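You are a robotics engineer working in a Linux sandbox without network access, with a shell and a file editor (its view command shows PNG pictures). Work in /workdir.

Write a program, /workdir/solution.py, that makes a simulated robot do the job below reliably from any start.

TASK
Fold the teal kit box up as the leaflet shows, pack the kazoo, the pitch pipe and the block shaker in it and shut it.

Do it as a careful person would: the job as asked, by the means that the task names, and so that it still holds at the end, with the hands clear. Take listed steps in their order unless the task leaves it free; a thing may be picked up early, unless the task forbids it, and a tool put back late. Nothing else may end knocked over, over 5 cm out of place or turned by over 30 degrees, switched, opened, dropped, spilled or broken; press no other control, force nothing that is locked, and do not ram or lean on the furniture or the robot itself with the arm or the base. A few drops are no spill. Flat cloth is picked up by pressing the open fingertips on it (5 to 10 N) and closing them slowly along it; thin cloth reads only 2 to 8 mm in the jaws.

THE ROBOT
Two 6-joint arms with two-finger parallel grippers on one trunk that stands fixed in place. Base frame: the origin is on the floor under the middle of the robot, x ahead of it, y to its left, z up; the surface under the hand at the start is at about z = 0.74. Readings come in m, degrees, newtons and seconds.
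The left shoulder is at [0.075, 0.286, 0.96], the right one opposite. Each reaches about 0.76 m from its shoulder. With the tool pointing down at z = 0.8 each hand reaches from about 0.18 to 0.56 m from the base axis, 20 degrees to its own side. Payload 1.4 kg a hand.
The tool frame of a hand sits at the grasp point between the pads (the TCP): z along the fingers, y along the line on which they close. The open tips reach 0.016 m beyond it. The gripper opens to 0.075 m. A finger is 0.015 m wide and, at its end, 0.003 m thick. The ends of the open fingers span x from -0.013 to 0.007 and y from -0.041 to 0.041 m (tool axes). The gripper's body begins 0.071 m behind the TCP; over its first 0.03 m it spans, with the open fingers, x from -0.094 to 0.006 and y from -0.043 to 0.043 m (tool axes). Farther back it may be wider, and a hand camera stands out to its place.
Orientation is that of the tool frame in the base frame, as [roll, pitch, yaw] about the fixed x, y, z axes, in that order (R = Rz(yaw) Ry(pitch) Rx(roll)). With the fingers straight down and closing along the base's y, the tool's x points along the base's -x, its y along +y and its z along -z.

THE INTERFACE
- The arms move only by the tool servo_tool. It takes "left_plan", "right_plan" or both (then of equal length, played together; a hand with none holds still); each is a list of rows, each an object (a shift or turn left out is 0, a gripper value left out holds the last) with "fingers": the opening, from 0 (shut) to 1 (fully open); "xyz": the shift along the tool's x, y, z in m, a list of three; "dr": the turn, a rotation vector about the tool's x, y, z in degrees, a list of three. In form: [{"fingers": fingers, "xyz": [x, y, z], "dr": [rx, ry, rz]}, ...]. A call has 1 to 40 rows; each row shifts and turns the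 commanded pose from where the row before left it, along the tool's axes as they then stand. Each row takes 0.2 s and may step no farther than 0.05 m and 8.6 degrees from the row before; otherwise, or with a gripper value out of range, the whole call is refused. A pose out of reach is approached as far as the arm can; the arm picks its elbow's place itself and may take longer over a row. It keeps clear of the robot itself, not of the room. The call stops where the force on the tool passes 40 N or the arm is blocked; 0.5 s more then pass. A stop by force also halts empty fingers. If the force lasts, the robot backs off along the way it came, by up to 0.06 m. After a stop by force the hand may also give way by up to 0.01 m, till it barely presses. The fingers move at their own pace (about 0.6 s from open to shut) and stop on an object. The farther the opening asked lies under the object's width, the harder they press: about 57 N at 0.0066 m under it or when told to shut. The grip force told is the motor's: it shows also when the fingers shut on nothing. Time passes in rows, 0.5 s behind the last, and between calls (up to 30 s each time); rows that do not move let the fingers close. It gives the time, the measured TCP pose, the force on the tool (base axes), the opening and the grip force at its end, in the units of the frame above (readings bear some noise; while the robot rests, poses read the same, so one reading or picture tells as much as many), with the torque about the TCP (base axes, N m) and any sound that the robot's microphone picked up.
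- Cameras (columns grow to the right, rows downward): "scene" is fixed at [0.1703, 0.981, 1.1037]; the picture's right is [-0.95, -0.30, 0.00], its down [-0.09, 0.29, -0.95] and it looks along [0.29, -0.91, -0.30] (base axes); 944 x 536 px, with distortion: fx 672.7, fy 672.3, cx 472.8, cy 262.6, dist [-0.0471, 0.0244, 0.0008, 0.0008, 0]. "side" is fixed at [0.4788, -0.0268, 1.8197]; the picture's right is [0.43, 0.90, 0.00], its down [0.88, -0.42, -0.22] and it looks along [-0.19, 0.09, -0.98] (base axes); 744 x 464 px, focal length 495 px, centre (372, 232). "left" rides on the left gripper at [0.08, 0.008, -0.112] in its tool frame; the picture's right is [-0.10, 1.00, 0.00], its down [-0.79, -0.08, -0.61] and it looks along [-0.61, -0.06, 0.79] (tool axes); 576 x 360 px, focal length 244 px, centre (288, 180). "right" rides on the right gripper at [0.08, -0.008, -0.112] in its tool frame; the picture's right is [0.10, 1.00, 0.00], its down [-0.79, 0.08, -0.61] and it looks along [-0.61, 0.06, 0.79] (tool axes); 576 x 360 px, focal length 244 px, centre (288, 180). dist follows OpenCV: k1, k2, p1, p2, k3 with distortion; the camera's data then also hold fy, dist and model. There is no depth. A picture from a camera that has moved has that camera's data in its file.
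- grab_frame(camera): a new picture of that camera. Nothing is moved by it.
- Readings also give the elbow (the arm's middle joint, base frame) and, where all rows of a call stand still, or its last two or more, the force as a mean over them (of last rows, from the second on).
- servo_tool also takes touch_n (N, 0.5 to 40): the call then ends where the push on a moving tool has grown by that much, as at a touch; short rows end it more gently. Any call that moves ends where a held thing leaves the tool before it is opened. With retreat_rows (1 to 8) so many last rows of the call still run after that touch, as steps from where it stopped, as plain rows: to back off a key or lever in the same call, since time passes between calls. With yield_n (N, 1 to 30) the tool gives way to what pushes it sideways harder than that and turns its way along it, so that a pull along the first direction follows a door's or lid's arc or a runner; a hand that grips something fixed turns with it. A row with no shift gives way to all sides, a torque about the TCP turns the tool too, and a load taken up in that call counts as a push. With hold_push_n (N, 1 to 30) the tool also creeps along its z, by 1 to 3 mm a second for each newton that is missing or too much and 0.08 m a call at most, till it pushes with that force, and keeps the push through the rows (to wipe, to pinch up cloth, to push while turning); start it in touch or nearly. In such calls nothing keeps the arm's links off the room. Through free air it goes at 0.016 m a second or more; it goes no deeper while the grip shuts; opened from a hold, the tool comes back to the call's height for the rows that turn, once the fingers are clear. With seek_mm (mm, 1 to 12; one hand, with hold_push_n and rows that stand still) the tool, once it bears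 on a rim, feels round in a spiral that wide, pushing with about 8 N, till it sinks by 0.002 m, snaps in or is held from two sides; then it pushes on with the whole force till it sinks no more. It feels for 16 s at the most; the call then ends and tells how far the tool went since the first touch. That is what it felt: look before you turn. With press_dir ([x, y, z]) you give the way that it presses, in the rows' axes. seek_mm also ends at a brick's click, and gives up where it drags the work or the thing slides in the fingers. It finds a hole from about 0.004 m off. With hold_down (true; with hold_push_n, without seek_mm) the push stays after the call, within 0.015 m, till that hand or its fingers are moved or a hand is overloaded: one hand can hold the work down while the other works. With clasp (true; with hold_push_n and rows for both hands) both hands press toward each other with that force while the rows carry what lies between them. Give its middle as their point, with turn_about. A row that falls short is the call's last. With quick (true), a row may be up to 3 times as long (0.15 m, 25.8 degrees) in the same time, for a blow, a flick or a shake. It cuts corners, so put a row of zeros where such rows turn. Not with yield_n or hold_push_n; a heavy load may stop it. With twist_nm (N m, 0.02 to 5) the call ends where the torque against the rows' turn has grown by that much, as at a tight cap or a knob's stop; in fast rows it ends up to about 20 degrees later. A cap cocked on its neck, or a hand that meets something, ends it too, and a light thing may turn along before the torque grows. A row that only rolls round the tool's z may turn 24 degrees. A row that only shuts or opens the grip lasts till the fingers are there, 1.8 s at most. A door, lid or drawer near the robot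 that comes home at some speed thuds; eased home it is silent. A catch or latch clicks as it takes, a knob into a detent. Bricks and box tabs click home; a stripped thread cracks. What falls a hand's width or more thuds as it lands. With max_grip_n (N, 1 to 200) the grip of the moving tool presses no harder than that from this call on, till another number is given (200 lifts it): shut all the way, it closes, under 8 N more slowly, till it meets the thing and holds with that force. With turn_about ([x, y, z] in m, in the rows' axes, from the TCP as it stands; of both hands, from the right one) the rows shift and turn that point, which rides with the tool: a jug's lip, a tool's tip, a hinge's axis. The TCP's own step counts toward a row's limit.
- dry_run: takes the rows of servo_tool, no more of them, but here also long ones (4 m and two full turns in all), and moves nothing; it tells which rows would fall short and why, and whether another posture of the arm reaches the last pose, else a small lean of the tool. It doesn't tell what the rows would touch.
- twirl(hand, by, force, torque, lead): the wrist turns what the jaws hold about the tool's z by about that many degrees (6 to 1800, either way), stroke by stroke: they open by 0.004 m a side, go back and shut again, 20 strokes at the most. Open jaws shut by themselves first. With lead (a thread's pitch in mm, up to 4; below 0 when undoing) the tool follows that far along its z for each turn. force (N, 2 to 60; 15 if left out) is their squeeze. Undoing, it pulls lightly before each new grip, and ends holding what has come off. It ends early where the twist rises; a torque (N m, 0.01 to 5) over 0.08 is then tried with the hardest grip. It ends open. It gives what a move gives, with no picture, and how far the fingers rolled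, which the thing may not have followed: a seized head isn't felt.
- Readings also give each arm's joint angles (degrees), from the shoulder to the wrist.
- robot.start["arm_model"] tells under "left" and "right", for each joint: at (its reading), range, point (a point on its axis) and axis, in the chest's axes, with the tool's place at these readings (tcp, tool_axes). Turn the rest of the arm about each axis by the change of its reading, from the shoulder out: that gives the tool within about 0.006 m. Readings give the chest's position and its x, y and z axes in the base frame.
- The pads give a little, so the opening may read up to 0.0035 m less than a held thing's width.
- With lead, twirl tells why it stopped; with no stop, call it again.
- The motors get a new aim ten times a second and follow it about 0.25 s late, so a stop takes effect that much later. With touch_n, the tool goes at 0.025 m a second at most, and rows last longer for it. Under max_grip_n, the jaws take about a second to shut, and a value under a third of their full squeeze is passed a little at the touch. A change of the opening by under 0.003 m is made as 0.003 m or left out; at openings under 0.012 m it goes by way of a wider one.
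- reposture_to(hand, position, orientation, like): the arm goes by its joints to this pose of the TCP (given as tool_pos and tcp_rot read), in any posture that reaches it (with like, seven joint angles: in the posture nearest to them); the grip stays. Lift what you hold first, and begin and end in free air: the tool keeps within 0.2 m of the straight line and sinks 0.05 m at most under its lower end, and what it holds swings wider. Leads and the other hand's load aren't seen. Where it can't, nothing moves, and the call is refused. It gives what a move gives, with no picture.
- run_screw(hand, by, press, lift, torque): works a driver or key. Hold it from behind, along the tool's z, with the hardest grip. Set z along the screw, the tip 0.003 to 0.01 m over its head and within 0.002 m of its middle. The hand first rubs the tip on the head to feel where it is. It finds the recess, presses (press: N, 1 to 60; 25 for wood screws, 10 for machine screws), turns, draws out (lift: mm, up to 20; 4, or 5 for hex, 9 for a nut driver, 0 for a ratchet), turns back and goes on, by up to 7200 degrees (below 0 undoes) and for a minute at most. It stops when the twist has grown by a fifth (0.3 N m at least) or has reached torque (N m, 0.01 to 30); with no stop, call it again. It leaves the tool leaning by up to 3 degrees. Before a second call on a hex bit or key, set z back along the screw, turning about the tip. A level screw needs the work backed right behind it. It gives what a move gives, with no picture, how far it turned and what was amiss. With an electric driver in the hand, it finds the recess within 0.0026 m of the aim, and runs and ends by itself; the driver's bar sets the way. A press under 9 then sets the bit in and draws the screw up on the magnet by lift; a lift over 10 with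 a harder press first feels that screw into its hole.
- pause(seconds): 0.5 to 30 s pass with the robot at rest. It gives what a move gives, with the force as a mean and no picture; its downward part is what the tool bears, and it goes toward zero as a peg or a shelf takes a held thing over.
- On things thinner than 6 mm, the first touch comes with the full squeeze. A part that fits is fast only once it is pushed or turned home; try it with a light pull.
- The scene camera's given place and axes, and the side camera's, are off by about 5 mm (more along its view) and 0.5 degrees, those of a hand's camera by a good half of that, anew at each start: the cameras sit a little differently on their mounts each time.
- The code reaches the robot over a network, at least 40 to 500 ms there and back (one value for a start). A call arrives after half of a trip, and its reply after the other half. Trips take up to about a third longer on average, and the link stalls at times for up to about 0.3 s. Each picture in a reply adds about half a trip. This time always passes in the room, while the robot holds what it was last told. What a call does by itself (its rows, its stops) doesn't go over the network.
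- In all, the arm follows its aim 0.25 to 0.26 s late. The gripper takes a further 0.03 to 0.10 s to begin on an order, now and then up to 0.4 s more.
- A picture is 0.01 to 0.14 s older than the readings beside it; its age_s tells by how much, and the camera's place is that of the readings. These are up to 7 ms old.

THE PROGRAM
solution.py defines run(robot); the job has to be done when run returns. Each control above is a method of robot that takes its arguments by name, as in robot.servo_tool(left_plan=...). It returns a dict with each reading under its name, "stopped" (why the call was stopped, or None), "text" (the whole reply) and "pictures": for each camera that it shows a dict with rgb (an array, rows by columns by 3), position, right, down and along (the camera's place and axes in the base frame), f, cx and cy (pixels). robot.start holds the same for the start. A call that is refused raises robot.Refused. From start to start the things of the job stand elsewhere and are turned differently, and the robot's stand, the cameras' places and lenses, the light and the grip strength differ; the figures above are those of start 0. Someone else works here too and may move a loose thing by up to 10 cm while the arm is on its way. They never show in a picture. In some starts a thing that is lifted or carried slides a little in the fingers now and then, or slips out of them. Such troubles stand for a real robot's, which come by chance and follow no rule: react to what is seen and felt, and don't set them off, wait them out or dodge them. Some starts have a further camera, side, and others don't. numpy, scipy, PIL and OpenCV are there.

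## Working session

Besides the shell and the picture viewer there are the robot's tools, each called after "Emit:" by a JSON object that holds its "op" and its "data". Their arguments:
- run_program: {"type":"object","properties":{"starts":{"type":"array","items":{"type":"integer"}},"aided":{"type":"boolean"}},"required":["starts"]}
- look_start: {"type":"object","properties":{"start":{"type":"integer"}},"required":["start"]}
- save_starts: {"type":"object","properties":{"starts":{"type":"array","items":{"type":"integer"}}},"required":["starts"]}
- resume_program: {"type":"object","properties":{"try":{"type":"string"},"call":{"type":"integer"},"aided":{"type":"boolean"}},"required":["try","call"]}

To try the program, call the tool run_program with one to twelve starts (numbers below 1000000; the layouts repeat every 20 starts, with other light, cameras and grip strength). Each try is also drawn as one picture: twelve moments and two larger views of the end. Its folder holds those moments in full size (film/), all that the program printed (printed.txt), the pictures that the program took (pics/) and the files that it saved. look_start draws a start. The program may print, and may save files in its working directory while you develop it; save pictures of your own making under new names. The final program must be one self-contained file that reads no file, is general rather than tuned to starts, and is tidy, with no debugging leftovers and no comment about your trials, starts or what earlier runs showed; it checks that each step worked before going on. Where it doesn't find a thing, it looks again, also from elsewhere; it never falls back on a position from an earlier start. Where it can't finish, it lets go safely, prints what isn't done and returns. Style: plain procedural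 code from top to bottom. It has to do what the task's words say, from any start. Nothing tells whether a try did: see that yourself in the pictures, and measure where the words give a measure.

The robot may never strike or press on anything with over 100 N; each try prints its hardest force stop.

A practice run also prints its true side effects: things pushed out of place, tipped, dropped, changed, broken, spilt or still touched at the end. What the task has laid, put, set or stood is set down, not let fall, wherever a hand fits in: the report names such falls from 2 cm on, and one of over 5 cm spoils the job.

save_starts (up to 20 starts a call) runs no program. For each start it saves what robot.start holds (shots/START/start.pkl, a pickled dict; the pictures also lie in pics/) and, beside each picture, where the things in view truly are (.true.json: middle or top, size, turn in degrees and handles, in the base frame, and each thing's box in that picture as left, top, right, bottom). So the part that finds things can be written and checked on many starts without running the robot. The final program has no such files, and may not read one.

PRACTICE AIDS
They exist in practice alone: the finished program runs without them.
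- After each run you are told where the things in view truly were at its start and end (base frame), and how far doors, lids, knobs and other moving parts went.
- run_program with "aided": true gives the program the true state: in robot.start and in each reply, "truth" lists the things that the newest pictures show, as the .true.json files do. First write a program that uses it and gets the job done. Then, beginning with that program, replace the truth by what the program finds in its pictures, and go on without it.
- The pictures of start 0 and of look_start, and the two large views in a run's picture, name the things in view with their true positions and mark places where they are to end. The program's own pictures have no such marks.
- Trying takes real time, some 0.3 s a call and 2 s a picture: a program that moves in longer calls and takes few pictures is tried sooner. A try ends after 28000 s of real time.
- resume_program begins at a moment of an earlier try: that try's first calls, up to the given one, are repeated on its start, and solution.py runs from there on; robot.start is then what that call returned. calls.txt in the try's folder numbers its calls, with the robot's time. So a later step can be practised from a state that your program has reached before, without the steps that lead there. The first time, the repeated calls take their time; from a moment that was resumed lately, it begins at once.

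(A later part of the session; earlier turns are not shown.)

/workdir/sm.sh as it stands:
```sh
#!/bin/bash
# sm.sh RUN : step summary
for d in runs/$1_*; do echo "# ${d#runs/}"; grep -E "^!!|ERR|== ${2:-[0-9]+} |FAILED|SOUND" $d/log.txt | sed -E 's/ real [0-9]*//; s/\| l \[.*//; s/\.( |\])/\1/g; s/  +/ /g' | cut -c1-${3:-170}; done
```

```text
truly, at the start (base frame, m): teal kit box middle [0.292, -0.078, 0.741], turned 6.0 degrees; kazoo middle [0.223, -0.314, 0.753], turned -73.0 degrees; teal kit box inside top [0.291, -0.076, 0.743], turned 6.0 degrees; pitch pipe middle [0.32, -0.317, 0.749], turned 89.0 degrees; block shaker middle [0.429, -0.406, 0.755], turned 8.0 degrees; teal kit box back wall middle [0.28, 0.031, 0.741], turned to -0.0 degrees (shut 90.0, open 0.0); teal kit box left side middle [0.188, -0.088, 0.741], turned to 0.0 degrees (shut 90.0, open 0.0); teal kit box left back ear middle [0.177, 0.02, 0.741], turned to 0.0 degrees (shut 90.0, open 0.0); teal kit box right side middle [0.395, -0.067, 0.741], turned to 0.0 degrees (shut 90.0, open 0.0); teal kit box right back ear middle [0.384, 0.041, 0.741], turned to 0.0 degrees (shut 90.0, open 0.0); teal kit box inner wall middle [0.308, -0.237, 0.741], turned to 0.0 degrees (shut 90.0, open 0.0); teal kit box front wall middle [0.303, -0.186, 0.741], turned to -0.0 degrees (shut 90.0, open 0.0); teal kit box wall top middle [0.306, -0.212, 0.741], turned to -0.0 degrees (shut 90.0, open 0.0); teal kit box lid middle [0.269, 0.135, 0.741], turned to 0.0 degrees (shut 90.0, open 0.0); teal kit box left front ear middle [0.2, -0.2, 0.741], turned to -0.0 degrees (shut 90.0, open 0.0); teal kit box left lid wing middle [0.175, 0.128, 0.741], turned to 0.0 degrees (shut 90.0, open 0.0)
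truly, at the end (base frame, m): teal kit box middle [0.37, 0.087, 0.741], turned -2.0 degrees; kazoo middle [0.333, 0.082, 0.756], turned 88.0 degrees; teal kit box inside top [0.37, 0.089, 0.743], turned -2.0 degrees; pitch pipe middle [0.394, 0.043, 0.752], turned -167.0 degrees; block shaker middle [0.398, 0.123, 0.758], turned 87.0 degrees; yellow patch lead middle [0.295, -0.607, 0.743]; red patch lead middle [0.375, -0.607, 0.743]; blue patch lead middle [0.215, -0.607, 0.743]; teal kit box left back ear middle [0.317, 0.173, 0.764], turned to 89.4 degrees (shut 90.0, open 0.0); teal kit box back wall middle [0.373, 0.175, 0.764], turned to 87.2 degrees (shut 90.0, open 0.0); yellow patch lead middle [0.455, -0.607, 0.743]; teal kit box right back ear middle [0.429, 0.169, 0.764], turned to 89.4 degrees (shut 90.0, open 0.0); yellow patch plug middle [0.315, -0.712, 0.747], turned 14.0 degrees; red patch plug middle [0.355, -0.712, 0.747], turned 128.0 degrees; yellow patch plug middle [0.275, -0.712, 0.747], turned 171.0 degrees; red patch plug middle [0.395, -0.712, 0.747], turned 130.0 degrees
truly, parts that move: teal kit box back wall turns from 90 (shut) to 0 (open) degrees: -0 at the start, -0.1 to 90.7 on the way, 87.2 at the end; teal kit box left side turns from 90 (shut) to 0 (open) degrees: 0 at the start, 0 to 131.5 on the way, 89.1 at the end; teal kit box left back ear turns from 90 (shut) to 0 (open) degrees: 0 at the start, -0.6 to 155.2 on the way, 89.4 at the end; teal kit box right side turns from 90 (shut) to 0 (open) degrees: 0 at the start, 0 to 126.1 on the way, 89.8 at the end; teal kit box right back ear turns from 90 (shut) to 0 (open) degrees: 0 at the start, 0 to 149.2 on the way, 89.4 at the end; teal kit box inner wall turns from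 90 (shut) to 0 (open) degrees: 0 at the start, 0 to 132.7 on the way, 98.4 at the end; teal kit box front wall turns from 90 (shut) to 0 (open) degrees: -0 at the start, -0.1 to 90.6 on the way, 89.4 at the end; teal kit box wall top turns from 90 (shut) to 0 (open) degrees: -0 at the start, -1.7 to 80.9 on the way, 80.5 at the end

start 43: the program ran to its end; ended at 1948 s after 714 calls; force stops 0; side effects: none; picture: runs/101_start43/film.png
truly, at the start (base frame, m): teal kit box middle [0.302, 0.08, 0.741], turned 4.0 degrees; kazoo middle [0.207, -0.195, 0.753], turned -138.0 degrees; teal kit box inside top [0.302, 0.082, 0.743], turned 4.0 degrees; pitch pipe middle [0.566, -0.137, 0.749], turned -70.0 degrees; block shaker middle [0.337, -0.183, 0.755], turned -142.0 degrees; teal kit box left side middle [0.199, 0.072, 0.741], turned to 0.0 degrees (shut 90.0, open 0.0); teal kit box front wall middle [0.311, -0.029, 0.741], turned to -0.0 degrees (shut 90.0, open 0.0); teal kit box left front ear middle [0.207, -0.039, 0.741], turned to -0.0 degrees (shut 90.0, open 0.0); teal kit box wall top middle [0.313, -0.055, 0.741], turned to -0.0 degrees (shut 90.0, open 0.0); teal kit box inner wall middle [0.315, -0.08, 0.741], turned to 0.0 degrees (shut 90.0, open 0.0); teal kit box right side middle [0.406, 0.088, 0.741], turned to 0.0 degrees (shut 90.0, open 0.0); teal kit box back wall middle [0.294, 0.189, 0.741], turned to -0.0 degrees (shut 90.0, open 0.0); teal kit box left back ear middle [0.191, 0.181, 0.741], turned to 0.0 degrees (shut 90.0, open 0.0); teal kit box right front ear middle [0.415, -0.023, 0.741], turned to -0.0 degrees (shut 90.0, open 0.0); teal kit box right back ear middle [0.398, 0.196, 0.741], turned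 to 0.0 degrees (shut 90.0, open 0.0); teal kit box lid middle [0.286, 0.293, 0.741], turned to 0.0 degrees (shut 90.0, open 0.0)
truly, at the end (base frame, m): teal kit box middle [0.367, 0.049, 0.741], turned -3.0 degrees; kazoo middle [0.329, 0.062, 0.756], turned -91.0 degrees; teal kit box inside top [0.367, 0.051, 0.743], turned -3.0 degrees; pitch pipe middle [0.39, 0.011, 0.752], turned 0.0 degrees; block shaker middle [0.394, 0.083, 0.758], turned -93.0 degrees; yellow patch lead middle [0.295, -0.507, 0.743]; red patch lead middle [0.375, -0.507, 0.743]; blue patch lead middle [0.215, -0.507, 0.743]; yellow patch lead middle [0.455, -0.507, 0.743]; yellow patch plug middle [0.315, -0.612, 0.747], turned 14.0 degrees; yellow patch plug middle [0.275, -0.612, 0.747], turned 171.0 degrees; red patch plug middle [0.355, -0.612, 0.747], turned 128.0 degrees; blue patch plug middle [0.235, -0.612, 0.747], turned 12.0 degrees; red patch plug middle [0.395, -0.612, 0.747], turned 130.0 degrees; blue patch plug middle [0.195, -0.612, 0.747], turned 111.0 degrees; yellow patch plug middle [0.435, -0.612, 0.747], turned 171.0 degrees
truly, parts that move: teal kit box left side turns from 90 (shut) to 0 (open) degrees: 0 at the start, 0 to 133.2 on the way, 89.1 at the end; teal kit box front wall turns from 90 (shut) to 0 (open) degrees: -0 at the start, -0.1 to 90.6 on the way, 89.4 at the end; teal kit box left front ear turns from 90 (shut) to 0 (open) degrees: -0 at the start, -0.2 to 143.1 on the way, 89.6 at the end; teal kit box wall top turns from 90 (shut) to 0 (open) degrees: -0 at the start, -1.6 to 80.5 on the way, 80.1 at the end; teal kit box inner wall turns from 90 (shut) to 0 (open) degrees: 0 at the start, 0 to 125.5 on the way, 98.9 at the end; teal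 kit box right side turns from 90 (shut) to 0 (open) degrees: 0 at the start, 0 to 135.3 on the way, 89.7 at the end; teal kit box back wall turns from 90 (shut) to 0 (open) degrees: -0 at the start, -0.1 to 90.6 on the way, 87.1 at the end; teal kit box left back ear turns from 90 (shut) to 0 (open) degrees: 0 at the start, -0.6 to 143.5 on the way, 89.3 at the end

start 55: the program ran to its end; ended at 1938 s after 738 calls; force stops 0; side effects: none; picture: runs/101_start55/film.png
truly, at the start (base frame, m): teal kit box middle [0.326, 0.117, 0.741], turned 20.0 degrees; kazoo middle [0.452, -0.233, 0.753], turned 64.0 degrees; teal kit box inside top [0.326, 0.119, 0.743], turned 20.0 degrees; pitch pipe middle [0.243, -0.27, 0.749], turned 179.0 degrees; block shaker middle [0.248, -0.138, 0.755], turned -145.0 degrees; teal kit box left side middle [0.228, 0.082, 0.741], turned to 0.0 degrees (shut 90.0, open 0.0); teal kit box left front ear middle [0.266, -0.023, 0.741], turned to -0.0 degrees (shut 90.0, open 0.0); teal kit box inner wall middle [0.381, -0.034, 0.741], turned to 0.0 degrees (shut 90.0, open 0.0); teal kit box front wall middle [0.363, 0.014, 0.741], turned to -0.0 degrees (shut 90.0, open 0.0); teal kit box wall top middle [0.372, -0.01, 0.741], turned to -0.0 degrees (shut 90.0, open 0.0); teal kit box left back ear middle [0.192, 0.184, 0.741], turned to 0.0 degrees (shut 90.0, open 0.0); teal kit box back wall middle [0.29, 0.22, 0.741], turned to -0.0 degrees (shut 90.0, open 0.0); teal kit box right side middle [0.425, 0.152, 0.741], turned to 0.0 degrees (shut 90.0, open 0.0); teal kit box right front ear middle [0.462, 0.047, 0.741], turned to -0.0 degrees (shut 90.0, open 0.0); teal kit box right back ear middle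 [0.388, 0.254, 0.741], turned to 0.0 degrees (shut 90.0, open 0.0); yellow patch lead middle [0.345, -0.507, 0.743]
truly, at the end (base frame, m): teal kit box middle [0.374, 0.052, 0.741], turned -4.0 degrees; kazoo middle [0.34, 0.054, 0.756], turned 86.0 degrees; teal kit box inside top [0.374, 0.054, 0.743], turned -4.0 degrees; pitch pipe middle [0.398, 0.007, 0.752], turned -112.0 degrees; block shaker middle [0.404, 0.078, 0.758], turned -94.0 degrees; yellow patch lead middle [0.345, -0.507, 0.743]; blue patch lead middle [0.265, -0.507, 0.743]; red patch lead middle [0.425, -0.507, 0.743]; yellow patch plug middle [0.325, -0.612, 0.747], turned 171.0 degrees; blue patch plug middle [0.285, -0.612, 0.747], turned 12.0 degrees; yellow patch plug middle [0.365, -0.612, 0.747], turned 14.0 degrees; blue patch plug middle [0.245, -0.612, 0.747], turned 111.0 degrees; red patch plug middle [0.405, -0.612, 0.747], turned 128.0 degrees; yellow patch lead middle [0.505, -0.507, 0.743]; red patch plug middle [0.445, -0.612, 0.747], turned 130.0 degrees; yellow patch plug middle [0.485, -0.612, 0.747], turned 171.0 degrees
truly, parts that move: teal kit box left side turns from 90 (shut) to 0 (open) degrees: 0 at the start, 0 to 132.3 on the way, 89.1 at the end; teal kit box left front ear turns from 90 (shut) to 0 (open) degrees: -0 at the start, -0 to 139.1 on the way, 89.6 at the end; teal kit box inner wall turns from 90 (shut) to 0 (open) degrees: 0 at the start, 0 to 123.6 on the way, 98.6 at the end; teal kit box front wall turns from 90 (shut) to 0 (open) degrees: -0 at the start, -0.1 to 90.7 on the way, 89.4 at the end; teal kit box wall top turns from 90 (shut) to 0 (open) degrees: -0 at the start, -1.8 to 80.8 on the way, 80.4 at the end; teal kit box left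 back ear turns from 90 (shut) to 0 (open) degrees: 0 at the start, 0 to 145 on the way, 89.3 at the end; teal kit box back wall turns from 90 (shut) to 0 (open) degrees: -0 at the start, -0.1 to 90.6 on the way, 87.2 at the end; teal kit box right side turns from 90 (shut) to 0 (open) degrees: 0 at the start, 0 to 125.9 on the way, 89.1 at the end
```

```bash
cd /workdir && ./sm.sh 101 12 200 | cut -c1-220 | head -80; wc -l src/*.py
```

```text
# 101_start20
!! Trying to fold the sides up: the left hand cannot reach [0.304, 0.11, 0.753].
[163 387s] FAILED | nS109 fS76 | box [381 109 -2] 
!! The left hand is not clear: the left hand cannot reach [0.304, 0.11, 0.753].
 SOUND heard: click, click
[694 1865s] == 12 shut | nS89 nBE89 nFE90 FW89 BW87 WT80 IW99 fS89 nW90 fBE89 fFE90 L92 fW96 LF87 | box [377 50 -2]
!! The box is folded, packed and shut.
# 101_start22
!! Trying to lock the inner wall: the inner wall's tabs do not click into their slots.
[346 936s] FAILED | nS88 nBE86 fS90 FW91 fBE84 nFE91 WT66 IW103 fFE91 | box [355 40 -2] 
!! Trying to lock the inner wall: the inner wall's tabs do not click into their slots.
[404 1048s] FAILED | nS88 nBE86 fS90 FW90 fBE84 nFE90 WT74 IW105 fFE90 | box [354 38 -2] 
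 SOUND heard: click, click
!! Trying to shut the lid: the box does not look as it should.
[766 2009s] FAILED | nS89 BW38 nBE87 fS90 FW90 fBE89 nFE90 WT79 IW100 fFE90 nW95 fW89 LF52 | box [378 48 -4] 
[828 2209s] == 12 shut | nS89 BW87 nBE89 fS90 FW90 fBE89 nFE90 WT79 IW100 fFE90 L92 nW94 fW89 LF87 | box [378 51 -3]
!! The box is folded, packed and shut.
# 101_start25
 SOUND heard: click, click
[711 1806s] == 12 shut | fS90 FW89 fFE90 WT82 BW87 nS89 fBE89 IW97 nFE90 nBE89 L92 fW94 nW91 LF87 | box [376 50 0]
!! The box is folded, packed and shut.
# 101_start28
 SOUND heard: click, click
[661 1760s] == 12 shut | nS89 nFE90 IW99 FW90 nBE89 WT80 BW87 fS89 fFE90 nW91 fBE89 L92 fW91 LF87 | box [372 52 -2]
!! The box is folded, packed and shut.
# 101_start30
 SOUND heard: click, click
[704 1859s] == 12 shut | nS89 nFE90 FW89 WT80 IW99 nBE89 BW87 fS89 fBE89 L92 nW89 fW89 LF87 fFE90 | box [375 52 -5]
!! The box is folded, packed and shut.
# 101_start32
 SOUND heard: click, click
[694 1792s] == 12 shut | nS89 FW89 WT80 fS90 nFE90 BW87 IW99 fFE90 nBE89 fBE89 L92 fW89 nW91 LF87 | box [374 48 -3]
!! The box is folded, packed and shut.
# 101_start36
 SOUND heard: click, click
[766 1846s] == 12 shut | IW99 FW90 WT80 nFE90 nS89 fFE90 fS89 BW87 nBE89 fBE89 L92 nW96 fW93 LF87 | box [365 50 -3]
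!! The box is folded, packed and shut.
# 101_start37
 SOUND heard: click, click
!! Trying to pack the instruments: not in the box: block shaker.
[699 1743s] FAILED | FW90 nFE90 nS89 WT80 IW100 fFE90 fS89 nBE85 BW36 fBE90 nW90 fW87 LF53 | box [377 46 -3] 
!! Trying to pack the instruments: a move was cut short (stopped in row 8 (right hand): the held thing left the tool; the commanded pose is now the measured one).
[743 1820s] FAILED | FW90 nFE90 nS89 WT79 IW100 fFE90 fS89 nBE85 BW36 fBE90 nW90 fW87 LF53 | box [377 46 -3] 
!! Trying to pack the instruments: the pitch pipe is not to be found.
[773 1866s] FAILED | FW90 nFE90 nS89 WT79 IW100 fFE90 fS89 nBE85 BW36 fBE90 nW90 fW87 LF53 | box [377 46 -3] 
!! Trying to pack the instruments: the pitch pipe is not to be found.
[800 1906s] FAILED | FW90 nFE90 nS89 WT79 IW100 fFE90 fS89 nBE85 BW36 fBE90 nW90 fW87 LF53 | box [377 46 -3] 
!! Not done: pack the instruments; shut the lid.
# 101_start38
 SOUND heard: click, click
[619 1836s] == 12 shut | nS89 nFE90 IW98 nBE89 FW89 WT81 BW87 fS89 fFE90 fBE89 L92 nW90 fW87 LF87 | box [374 48 -3]
!! The box is folded, packed and shut.
# 101_start41
 SOUND heard: click, click
[808 2211s] == 12 shut | BW87 nS89 nBE89 fS90 fBE89 IW98 FW89 WT80 L93 nFE90 nW91 fFE90 fW93 LF87 | box [370 87 -2]
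!! The box is folded, packed and shut.
# 101_start43
!! Trying to fold the sides up: the left hand cannot reach [0.281, 0.106, 0.757].
[154 392s] FAILED | nS109 fS80 fFE-1 fBE-1 | box [363 105 0] 
!! The left hand is not clear: the left hand cannot reach [0.281, 0.106, 0.757].
 SOUND heard: click, click
[713 1947s] == 12 shut | nS89 FW89 nFE90 WT80 IW99 fS90 BW87 nBE89 fFE90 fBE89 L92 nW90 fW91 LF87 | box [367 49 -3]
!! The box is folded, packed and shut.
# 101_start55
 SOUND heard: click, click
[737 1938s] == 12 shut | nS89 nFE90 IW99 FW89 WT80 nBE89 BW87 fS89 fFE90 fBE90 L92 fW91 nW95 LF87 | box [374 52 -4]
!! The box is folded, packed and shut.
  408 src/a_core.py
  343 src/b_vis.py
  195 src/c_find.py
  416 src/d_fold.py
  292 src/e_pack.py
   72 src/f_main.py
  129 src/z_dev.py
 1855 total
```

```bash
cd /workdir && sed -n '/== 11/,$p' runs/101_start37/log.txt | cut -c1-220 | head -150; cat runs/101_start37/printed.txt | tail -20
```

```text
(no output)
```

```bash
cd /workdir && ls runs/101_start37 runs/101_start37/* | head -80; grep -n '==' runs/101_start37/log.txt | cut -c1-150; tail -130 runs/101_start37/log.txt | cut -c1-220
```

```text
runs/101_start37/calls.txt
runs/101_start37/film.png
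runs/101_start37/log.txt
runs/101_start37/printed.txt
runs/101_start37/solution.py
runs/101_start37/st_0.pkl
runs/101_start37/st_1.pkl
runs/101_start37/st_10.pkl
runs/101_start37/st_2.pkl
runs/101_start37/st_3.pkl
runs/101_start37/st_4.pkl
runs/101_start37/st_5.pkl
runs/101_start37/st_6.pkl
runs/101_start37/st_7.pkl
runs/101_start37/st_8.pkl
runs/101_start37/st_9.pkl
runs/101_start37/trace.txt

runs/101_start37:
c
calls.txt
film
film.png
log.txt
pics
printed.txt
solution.py
st_0.pkl
st_1.pkl
st_10.pkl
st_2.pkl
st_3.pkl
st_4.pkl
st_5.pkl
st_6.pkl
st_7.pkl
st_8.pkl
st_9.pkl
trace.txt
v

runs/101_start37/c:
fit_008_1.pkl
fit_010_2.pkl
fit_013_3.pkl
fit_017_5.pkl
fit_019_6.pkl
fit_022_7.pkl
fit_053_12.pkl
fit_067_13.pkl
fit_083_14.pkl
fit_088_15.pkl
fit_096_16.pkl
fit_104_17.pkl
fit_116_18.pkl
fit_121_19.pkl
fit_127_20.pkl
fit_138_21.pkl
fit_149_22.pkl
fit_162_23.pkl
fit_177_24.pkl
fit_182_25.pkl
fit_205_26.pkl
fit_210_27.pkl
fit_233_28.pkl
fit_243_29.pkl
fit_245_30.pkl
fit_247_31.pkl
fit_257_32.pkl
fit_259_33.pkl
fit_261_34.pkl
fit_271_35.pkl
fit_283_36.pkl
fit_285_37.pkl
fit_297_38.pkl
fit_306_39.pkl
fit_318_40.pkl
fit_352_41.pkl
fit_357_42.pkl
fit_368_43.pkl
11:[27 47s real 41] == 0 get_bearings |  | box [330. 119. -16.]
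14:[50 80s real 65] == 1 make_room |  | box [330. 119. -16.]
36:[180 421s real 436] == 2 raise_sides | nFE-1 nS80 fS73 nBE-1 | box [364. 104.  -2.]
40:[208 511s real 528] == 3 fold_front_ears | nFE85 nS75 fFE84 fS71 nBE-1 | box [364. 104.  -2.]
45:[243 608s real 629] == 4 fold_back_ears | nFE85 nS80 fFE84 fS70 nBE85 fBE83 | box [364. 104.  -2.]
57:[283 722s real 741] == 5 crease_inner_wall | nFE84 nS80 WT1 IW72 fFE84 fS73 nBE85 fBE83 | box [373. 129.  -6.]
62:[315 802s real 841] == 6 raise_front_wall | FW51 nFE85 nS80 IW32 fFE87 fS89 nBE85 fBE83 | box [357.  52.  -2.]
68:[349 865s real 947] == 7 lock_front_wall | FW89 nFE90 nS89 WT80 IW99 fFE90 fS89 nBE85 fBE83 | box [357.  52.  -2.]
100:[506 1365s real 1546] == 8 raise_wings_and_flap | FW90 nFE90 nS89 WT80 IW99 fFE90 fS89 nBE85 fBE83 nW90 fW87 LF66 | box [378.  41.  -4.]
104:[521 1413s real 1604] == 9 square_back_ears | FW91 nFE91 nS89 WT80 IW99 fFE90 fS89 nBE85 fBE90 nW90 fW87 LF66 | box [378.  42.  -4.]
108:[542 1480s real 1711] == 10 raise_back_wall | FW90 nFE90 nS89 WT80 IW100 fFE90 fS89 nBE85 BW38 fBE90 nW90 fW87 LF53 | box [377.  46.  -3.]
   resume 5 at 283
  285 fit l ok 194/252 d[ 1. -1. -0.]  box [373. 128.  -6.] err [-0. -1. -0.]
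  297 fit l ok 210/267 d[ 1. -9. -0.]  box [358.  51.  -2.] err [-0. -2. -0.]
  306 fit r ok 200/309 d[-1. -3.  1.]  box [358.  53.  -2.] err [ 0.  2. -0.]
[315 802s real 841] == 6 raise_front_wall | FW51 nFE85 nS80 IW32 fFE87 fS89 nBE85 fBE83 | box [357.  52.  -2.]
   resume 6 at 315
  318 fit r ok 250/386 d[ 2. -1.  0.]  box [359.  52.  -3.] err [ 2.  0. -1.]
   TEXT stopped in row 8 (right hand): the held thing left the tool; the commanded pose is now the measured one
   TEXT stopped in row 6 (right hand): the held thing left the tool; the commanded pose is now the measured one
   SOUND heard: click, click
[349 865s real 947] == 7 lock_front_wall | FW89 nFE90 nS89 WT80 IW99 fFE90 fS89 nBE85 fBE83 | box [357.  52.  -2.]
   resume 7 at 350
  352 fit l ok 172/256 d[1. 1. 1.]  box [358.  52.  -3.] err [ 1. -0. -1.]
  357 fit l ok 139/157 d[ 2. -2.  0.]  box [357.  54.  -3.] err [ 0.  2. -1.]
     pinch fW i33 g75 F16 A0 | i28 g75 F14 A0 | i26 g60 F18 A1 | i28 g36 F20 A11 bias -3
  368 fit l ok 142/159 d[ 2.  1. -0.] fW10/11(n44) box [356.  52.  -3.] err [-1.  0. -1.]
     pinch fW i29 g75 F15 A11 | i19 g52 F19 A14 | i18 g34 F15 A43 bias -3
  376 fit l ok 131/151 d[12. -2.  0.] fW26/26(n44) box [353.  52.  -1.] err [-1.  0. -1.]
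     pinch fW i34 g75 F16 A26 | i33 g64 F16 A26 | i39 g46 F26 A88 | i36 g37 F23 A100 | i35 g35 F22 A104 | i29 g11 F18 A147 bias -3
  388 fit l ok 112/127 d[ 1. -1.  0.] fW87/87(n0) box [354.  52.  -1.] err [-0.  0. -1.]
  393 fit l ok 163/249 d[-1.  2.  0.]  box [355.  51.  -1.] err [ 1. -1. -1.]
  405 fit l ok 168/238 d[ 0. -1.  1.]  box [376.  41.  -2.] err [ 2. -2. -0.]
  411 fit l ok 123/134 d[ 1. -3. -1.]  box [374.  44.  -2.] err [ 0.  1. -0.]
     pinch nW i26 g75 F16 A0 | i25 g64 F23 A1 | i24 g36 F16 A8 bias 0
  419 fit l ok 109/128 d[ 1. -1. -1.] nW15/8(n36) box [373.  45.  -2.] err [-1.  2. -0.]
     pinch nW i26 g75 F14 A8 | i25 g62 F24 A10 | i8 g34 F15 A13 bias 0
  427 fit l ok 119/130 d[-7. -1. -0.] nW12/13(n44) box [374.  44.  -3.] err [-1.  1. -0.]
     pinch nW i27 g75 F14 A13 | i26 g62 F25 A13 | i11 g34 F15 A52 bias 0
  435 fit l ok 117/135 d[-11.  -1.  -0.] nW21/26(n41) box [376.  44.  -5.] err [-2.  2. -0.]
     pinch nW i27 g74 F16 A26 | i22 g54 F22 A28 | i12 g34 F16 A75 bias 0
  443 fit l ok 111/129 d[-4. -0.  0.] nW39/42(n40) box [377.  44.  -6.] err [-1.  2. -1.]
     pinch nW i32 g75 F16 A42 | i31 g47 F16 A63 | i32 g46 F16 A92 | i26 g29 F18 A112 bias 0
  453 fit l ok 115/127 d[0. 0. 0.] nW65/66(n42) box [377.  44.  -6.] err [-1.  2. -1.]
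     pinch nW i31 g65 F16 A66 | i30 g46 F18 A66 | i32 g46 F17 A92 | i29 g30 F16 A114 | i29 g30 F18 A116 | i23 g10 F14 A152 bias 0
  465 fit l ok 92/100 d[-1.  0.  0.] nW89/90(n14) box [377.  44.  -6.] err [-1.  2. -1.]
  470 fit l ok 166/252 d[-1.  2.  1.]  box [378.  42.  -6.] err [ 0. -1. -1.]
  480 fit l ok 185/264 d[-3. -4.  0.]  box [377.  40.  -5.] err [ 0. -1. -1.]
  485 fit l ok 145/221 d[ 1. -2.  1.]  box [377.  42.  -4.] err [ 0.  1. -0.]
     pinch LF i31 g75 F13 A0 | i28 g63 F18 A0 | i10 g36 F20 A44 bias 0
  493 fit l ok 136/228 d[0. 1. 1.] LF29/22(n28) box [376.  41.  -5.] err [-1.  0. -1.]
     pinch LF i30 g74 F12 A22 | i28 g60 F14 A22 | i27 g43 F19 A83 | i26 g25 F20 A112 bias 0
  503 fit l ok 155/208 d[-0. -0.  1.] LF68/66(n44) box [375.  41.  -5.] err [-3.  0. -1.]
[506 1365s real 1546] == 8 raise_wings_and_flap | FW90 nFE90 nS89 WT80 IW99 fFE90 fS89 nBE85 fBE83 nW90 fW87 LF66 | box [378.  41.  -4.]
   resume 8 at 507
  509 fit l ok 168/175 d[-1.  2.  0.] nBE88/85(n32) fBE84/83(n32) box [376.  40.  -5.] err [-2. -1. -1.]
  521 fit l ok 166/175 d[-0. -0.  0.] nBE87/85(n33) fBE92/90(n30) box [377.  40.  -5.] err [-1. -2. -1.]
[521 1413s real 1604] == 9 square_back_ears | FW91 nFE91 nS89 WT80 IW99 fFE90 fS89 nBE85 fBE90 nW90 fW87 LF66 | box [378.  42.  -4.]
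   resume 9 at 522
  524 fit l ok 219/249 d[ 0. -3.  1.] BW0/-0(n95) LF68/66(n38) box [378.  43.  -4.] err [ 0.  1. -0.]
  540 fit l ok 147/218 d[ 5. -4.  0.] BW41/38(n45) LF39/53(n21) box [376.  47.  -4.] err [-1.  1. -1.]
[542 1480s real 1711] == 10 raise_back_wall | FW90 nFE90 nS89 WT80 IW100 fFE90 fS89 nBE85 BW38 fBE90 nW90 fW87 LF53 | box [377.  46.  -3.]
   resume 10 at 543
  546 fit r ok 68/115 d[-0.  1. -1.]  box [376.  47.  -3.] err [-1.  1. -0.]
  552 spot pitch n1 [ 366. -214.    0.] true [ 364. -213.   47.    9.    0.]
  560 fit r BAD 36/78 d[ 2. -1. -0.]  box [376.  47.  -3.] err [-1.  1. -0.]
  569 fit r ok 69/111 d[ 0.  0. -1.]  box [376.  47.  -3.] err [-1.  1. -0.]
  569 spot pitch n1 [398.    5.7   0. ] true [399.   2. 116.  12.   0.]
  572 spot kazoo n1 [ 411.5 -302.   309. ] true [ 412. -300.  136.   13.    0.]
  574 spot kazoo n1 [ 412.5 -299.5  135. ] true [ 412. -300.  136.   13.    0.]
  582 fit r ok 55/105 d[-2. -1. -1.]  box [376.  48.  -3.] err [-1.  2.  0.]
  590 fit r ok 81/130 d[-1.  3. -1.]  box [378.  45.  -4.] err [ 1. -1. -1.]
  590 spot pitch n1 [401.1   2.9   0. ] true [399.   2. 116.  12.   0.]
  590 spot kazoo n1 [341.6  49.9 264. ] true [342.  52.  87.  16.   0.]
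  592 spot block n1 [ 532. -147.  120.] true [ 535. -151.  119.   15.    0.]
  600 fit r ok 51/93 d[ 2. -2. -0.]  box [376.  47.  -4.] err [-1.  1. -1.]
  608 fit r ok 67/110 d[-1.  1. -1.]  box [376.  47.  -3.] err [-1.  1. -0.]
  608 spot pitch n1 [397.7   5.8   0. ] true [399.   2. 116.  12.   0.]
  608 spot kazoo n1 [339.7  51.3 264. ] true [342.  52.  87.  16.   0.]
  608 spot block n1 None true [406.  82.  86.  18.   0.]
  611 spot block n1 [410.1  93.1  84. ] true [406.  82.  86.  18.   0.]
  614 spot block n1 [410.6  92.1  84. ] true [406.  82.  86.  18.   0.]
  623 fit r ok 48/92 d[-0.  1. -0.]  box [377.  46.  -4.] err [-0.  0. -1.]
  634 fit r ok 68/109 d[ 1. -1. -0.]  box [376.  47.  -3.] err [-1.  1. -0.]
  634 spot pitch n1 [397.8   5.9   0. ] true [399.   2. 116.  12.   0.]
  634 spot kazoo n1 [338.3  51.4 267. ] true [342.  52.  87.  16.   0.]
  634 spot block n1 None true [407.  66.  87.  18.   0.]
  637 spot block n1 [410.6  75.6  84. ] true [407.  66.  87.  18.   0.]
  646 fit r ok 49/91 d[-1.  1. -0.]  box [377.  46.  -4.] err [ 0.  0. -1.]
  656 fit r ok 69/110 d[ 1. -0. -1.]  box [376.  47.  -3.] err [-1.  1. -0.]
  656 spot pitch n1 [398.3   5.6   0. ] true [399.   2. 116.  12.   0.]
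  656 spot kazoo n1 [338.8  51.1 264. ] true [342.  52.  87.  16.   0.]
  656 spot block n1 None true [406.  70.  87.  18.   0.]
  659 spot block n1 [411.   78.8  84. ] true [406.  70.  87.  18.   0.]
  670 fit r ok 47/92 d[-0. -0. -0.]  box [377.  47.  -4.] err [ 0.  1. -1.]
  679 fit r ok 71/110 d[ 1.  0. -1.]  box [376.  47.  -3.] err [-1.  1. -0.]
  679 spot pitch n1 [398.    5.7   0. ] true [399.   2. 116.  12.   0.]
  679 spot kazoo n1 [338.5  51.2 264. ] true [342.  52.  87.  16.   0.]
  679 spot block n1 None true [406.  66.  86.  18.   0.]
  682 spot block n1 [407.9  74.6  87. ] true [406.  66.  86.  18.   0.]
  691 fit r ok 47/92 d[-1.  0. -0.]  box [377.  47.  -3.] err [ 0.  1. -0.]
!! Trying to pack the instruments: not in the box: block shaker.
[699 1743s real 1974] FAILED | FW90 nFE90 nS89 WT80 IW100 fFE90 fS89 nBE85 BW36 fBE90 nW90 fW87 LF53 | box [377.  46.  -3.] | l [-78.9 369.9 241.3] g0.0 | r [25.9 19.1 90.6] g45.6
  710 fit r ok 79/130 d[ 1. -1. -0.]  box [376.  47.  -3.] err [-1.  1. -0.]
  710 spot pitch n1 [398.1   6.4   0. ] true [399.   2. 116.  12.   0.]
  710 spot kazoo n1 [340.1  50.4 267. ] true [342.  52.  87.  16.   0.]
  710 spot block n1 None true [406.  71.  86.  18.   0.]
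  713 spot block n1 [411.   80.6  84. ] true [406.  71.  86.  18.   0.]
  722 fit r ok 46/90 d[-1.  1. -0.]  box [377.  47.  -3.] err [-0.  1. -0.]
  732 fit r ok 70/117 d[ 1. -0. -1.]  box [377.  47.  -3.] err [-0.  1. -0.]
  732 spot pitch n1 [400.    4.3   0. ] true [399.   2. 116.  12.   0.]
  732 spot kazoo n1 [339.   51.3 264. ] true [342.  52.  87.  16.   0.]
  732 spot block n1 None true [405.  66.  86.  18.   0.]
  735 spot block n1 [409.3  74.8  87. ] true [405.  66.  86.  18.   0.]
   TEXT stopped in row 8 (right hand): the held thing left the tool; the commanded pose is now the measured one
!! Trying to pack the instruments: a move was cut short (stopped in row 8 (right hand): the held thing left the tool; the commanded pose is now the measured one).
[743 1820s real 2041] FAILED | FW90 nFE90 nS89 WT79 IW100 fFE90 fS89 nBE85 BW36 fBE90 nW90 fW87 LF53 | box [377.  46.  -3.] | l [-78.3 369.  240.1] g0.0 | r [ 24.9 -78.5  62.9] g0.0
  754 fit r ok 83/133 d[ 1. -1. -0.]  box [376.  47.  -3.] err [-1.  1. -0.]
  754 spot pitch n1 None true [398.  -1. 117.  12.   0.]
  754 spot kazoo n1 [338.4  51.9 264. ] true [342.  51.  87.  16.   0.]
  754 spot block n1 [400.9  19.9  87. ] true [399.   3.  87.  36.   0.]
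  758 spot pitch n1 None true [398.  -1. 117.  12.   0.]
  763 spot pitch n2 None true [398.  -1. 117.  12.   0.]
  765 spot pitch n3 None true [398.  -1. 117.  12.   0.]
  767 spot pitch n4 None true [398.  -1. 117.  12.   0.]
  770 spot pitch n5 None true [398.  -1. 117.  12.   0.]
  773 spot pitch n6 None true [398.  -1. 117.  12.   0.]
!! Trying to pack the instruments: the pitch pipe is not to be found.
[773 1866s real 2074] FAILED | FW90 nFE90 nS89 WT79 IW100 fFE90 fS89 nBE85 BW36 fBE90 nW90 fW87 LF53 | box [377.  46.  -3.] | l [-78.1 369.2 240.2] g0.0 | r [ -20.8 -461.6  201.6] g75.1
  785 fit r ok 79/128 d[ 0.  0. -0.]  box [376.  47.  -3.] err [-1.  1. -0.]
  785 spot pitch n1 None true [398.  -1. 117.  12.   0.]
  785 spot kazoo n1 [338.4  50.3 264. ] true [342.  51.  87.  16.   0.]
  785 spot block n1 [400.9  19.8  87. ] true [399.   3.  87.  36.   0.]
  790 spot pitch n2 None true [398.  -1. 117.  12.   0.]
  792 spot pitch n3 None true [398.  -1. 117.  12.   0.]
  794 spot pitch n4 None true [398.  -1. 117.  12.   0.]
  797 spot pitch n5 None true [398.  -1. 117.  12.   0.]
  800 spot pitch n6 None true [398.  -1. 117.  12.   0.]
!! Trying to pack the instruments: the pitch pipe is not to be found.
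[800 1906s real 2103] FAILED | FW90 nFE90 nS89 WT79 IW100 fFE90 fS89 nBE85 BW36 fBE90 nW90 fW87 LF53 | box [377.  46.  -3.] | l [-78.6 368.7 240.2] g0.0 | r [ -21.7 -463.6  200.3] g75.1
!! Not done: pack the instruments; shut the lid.
```

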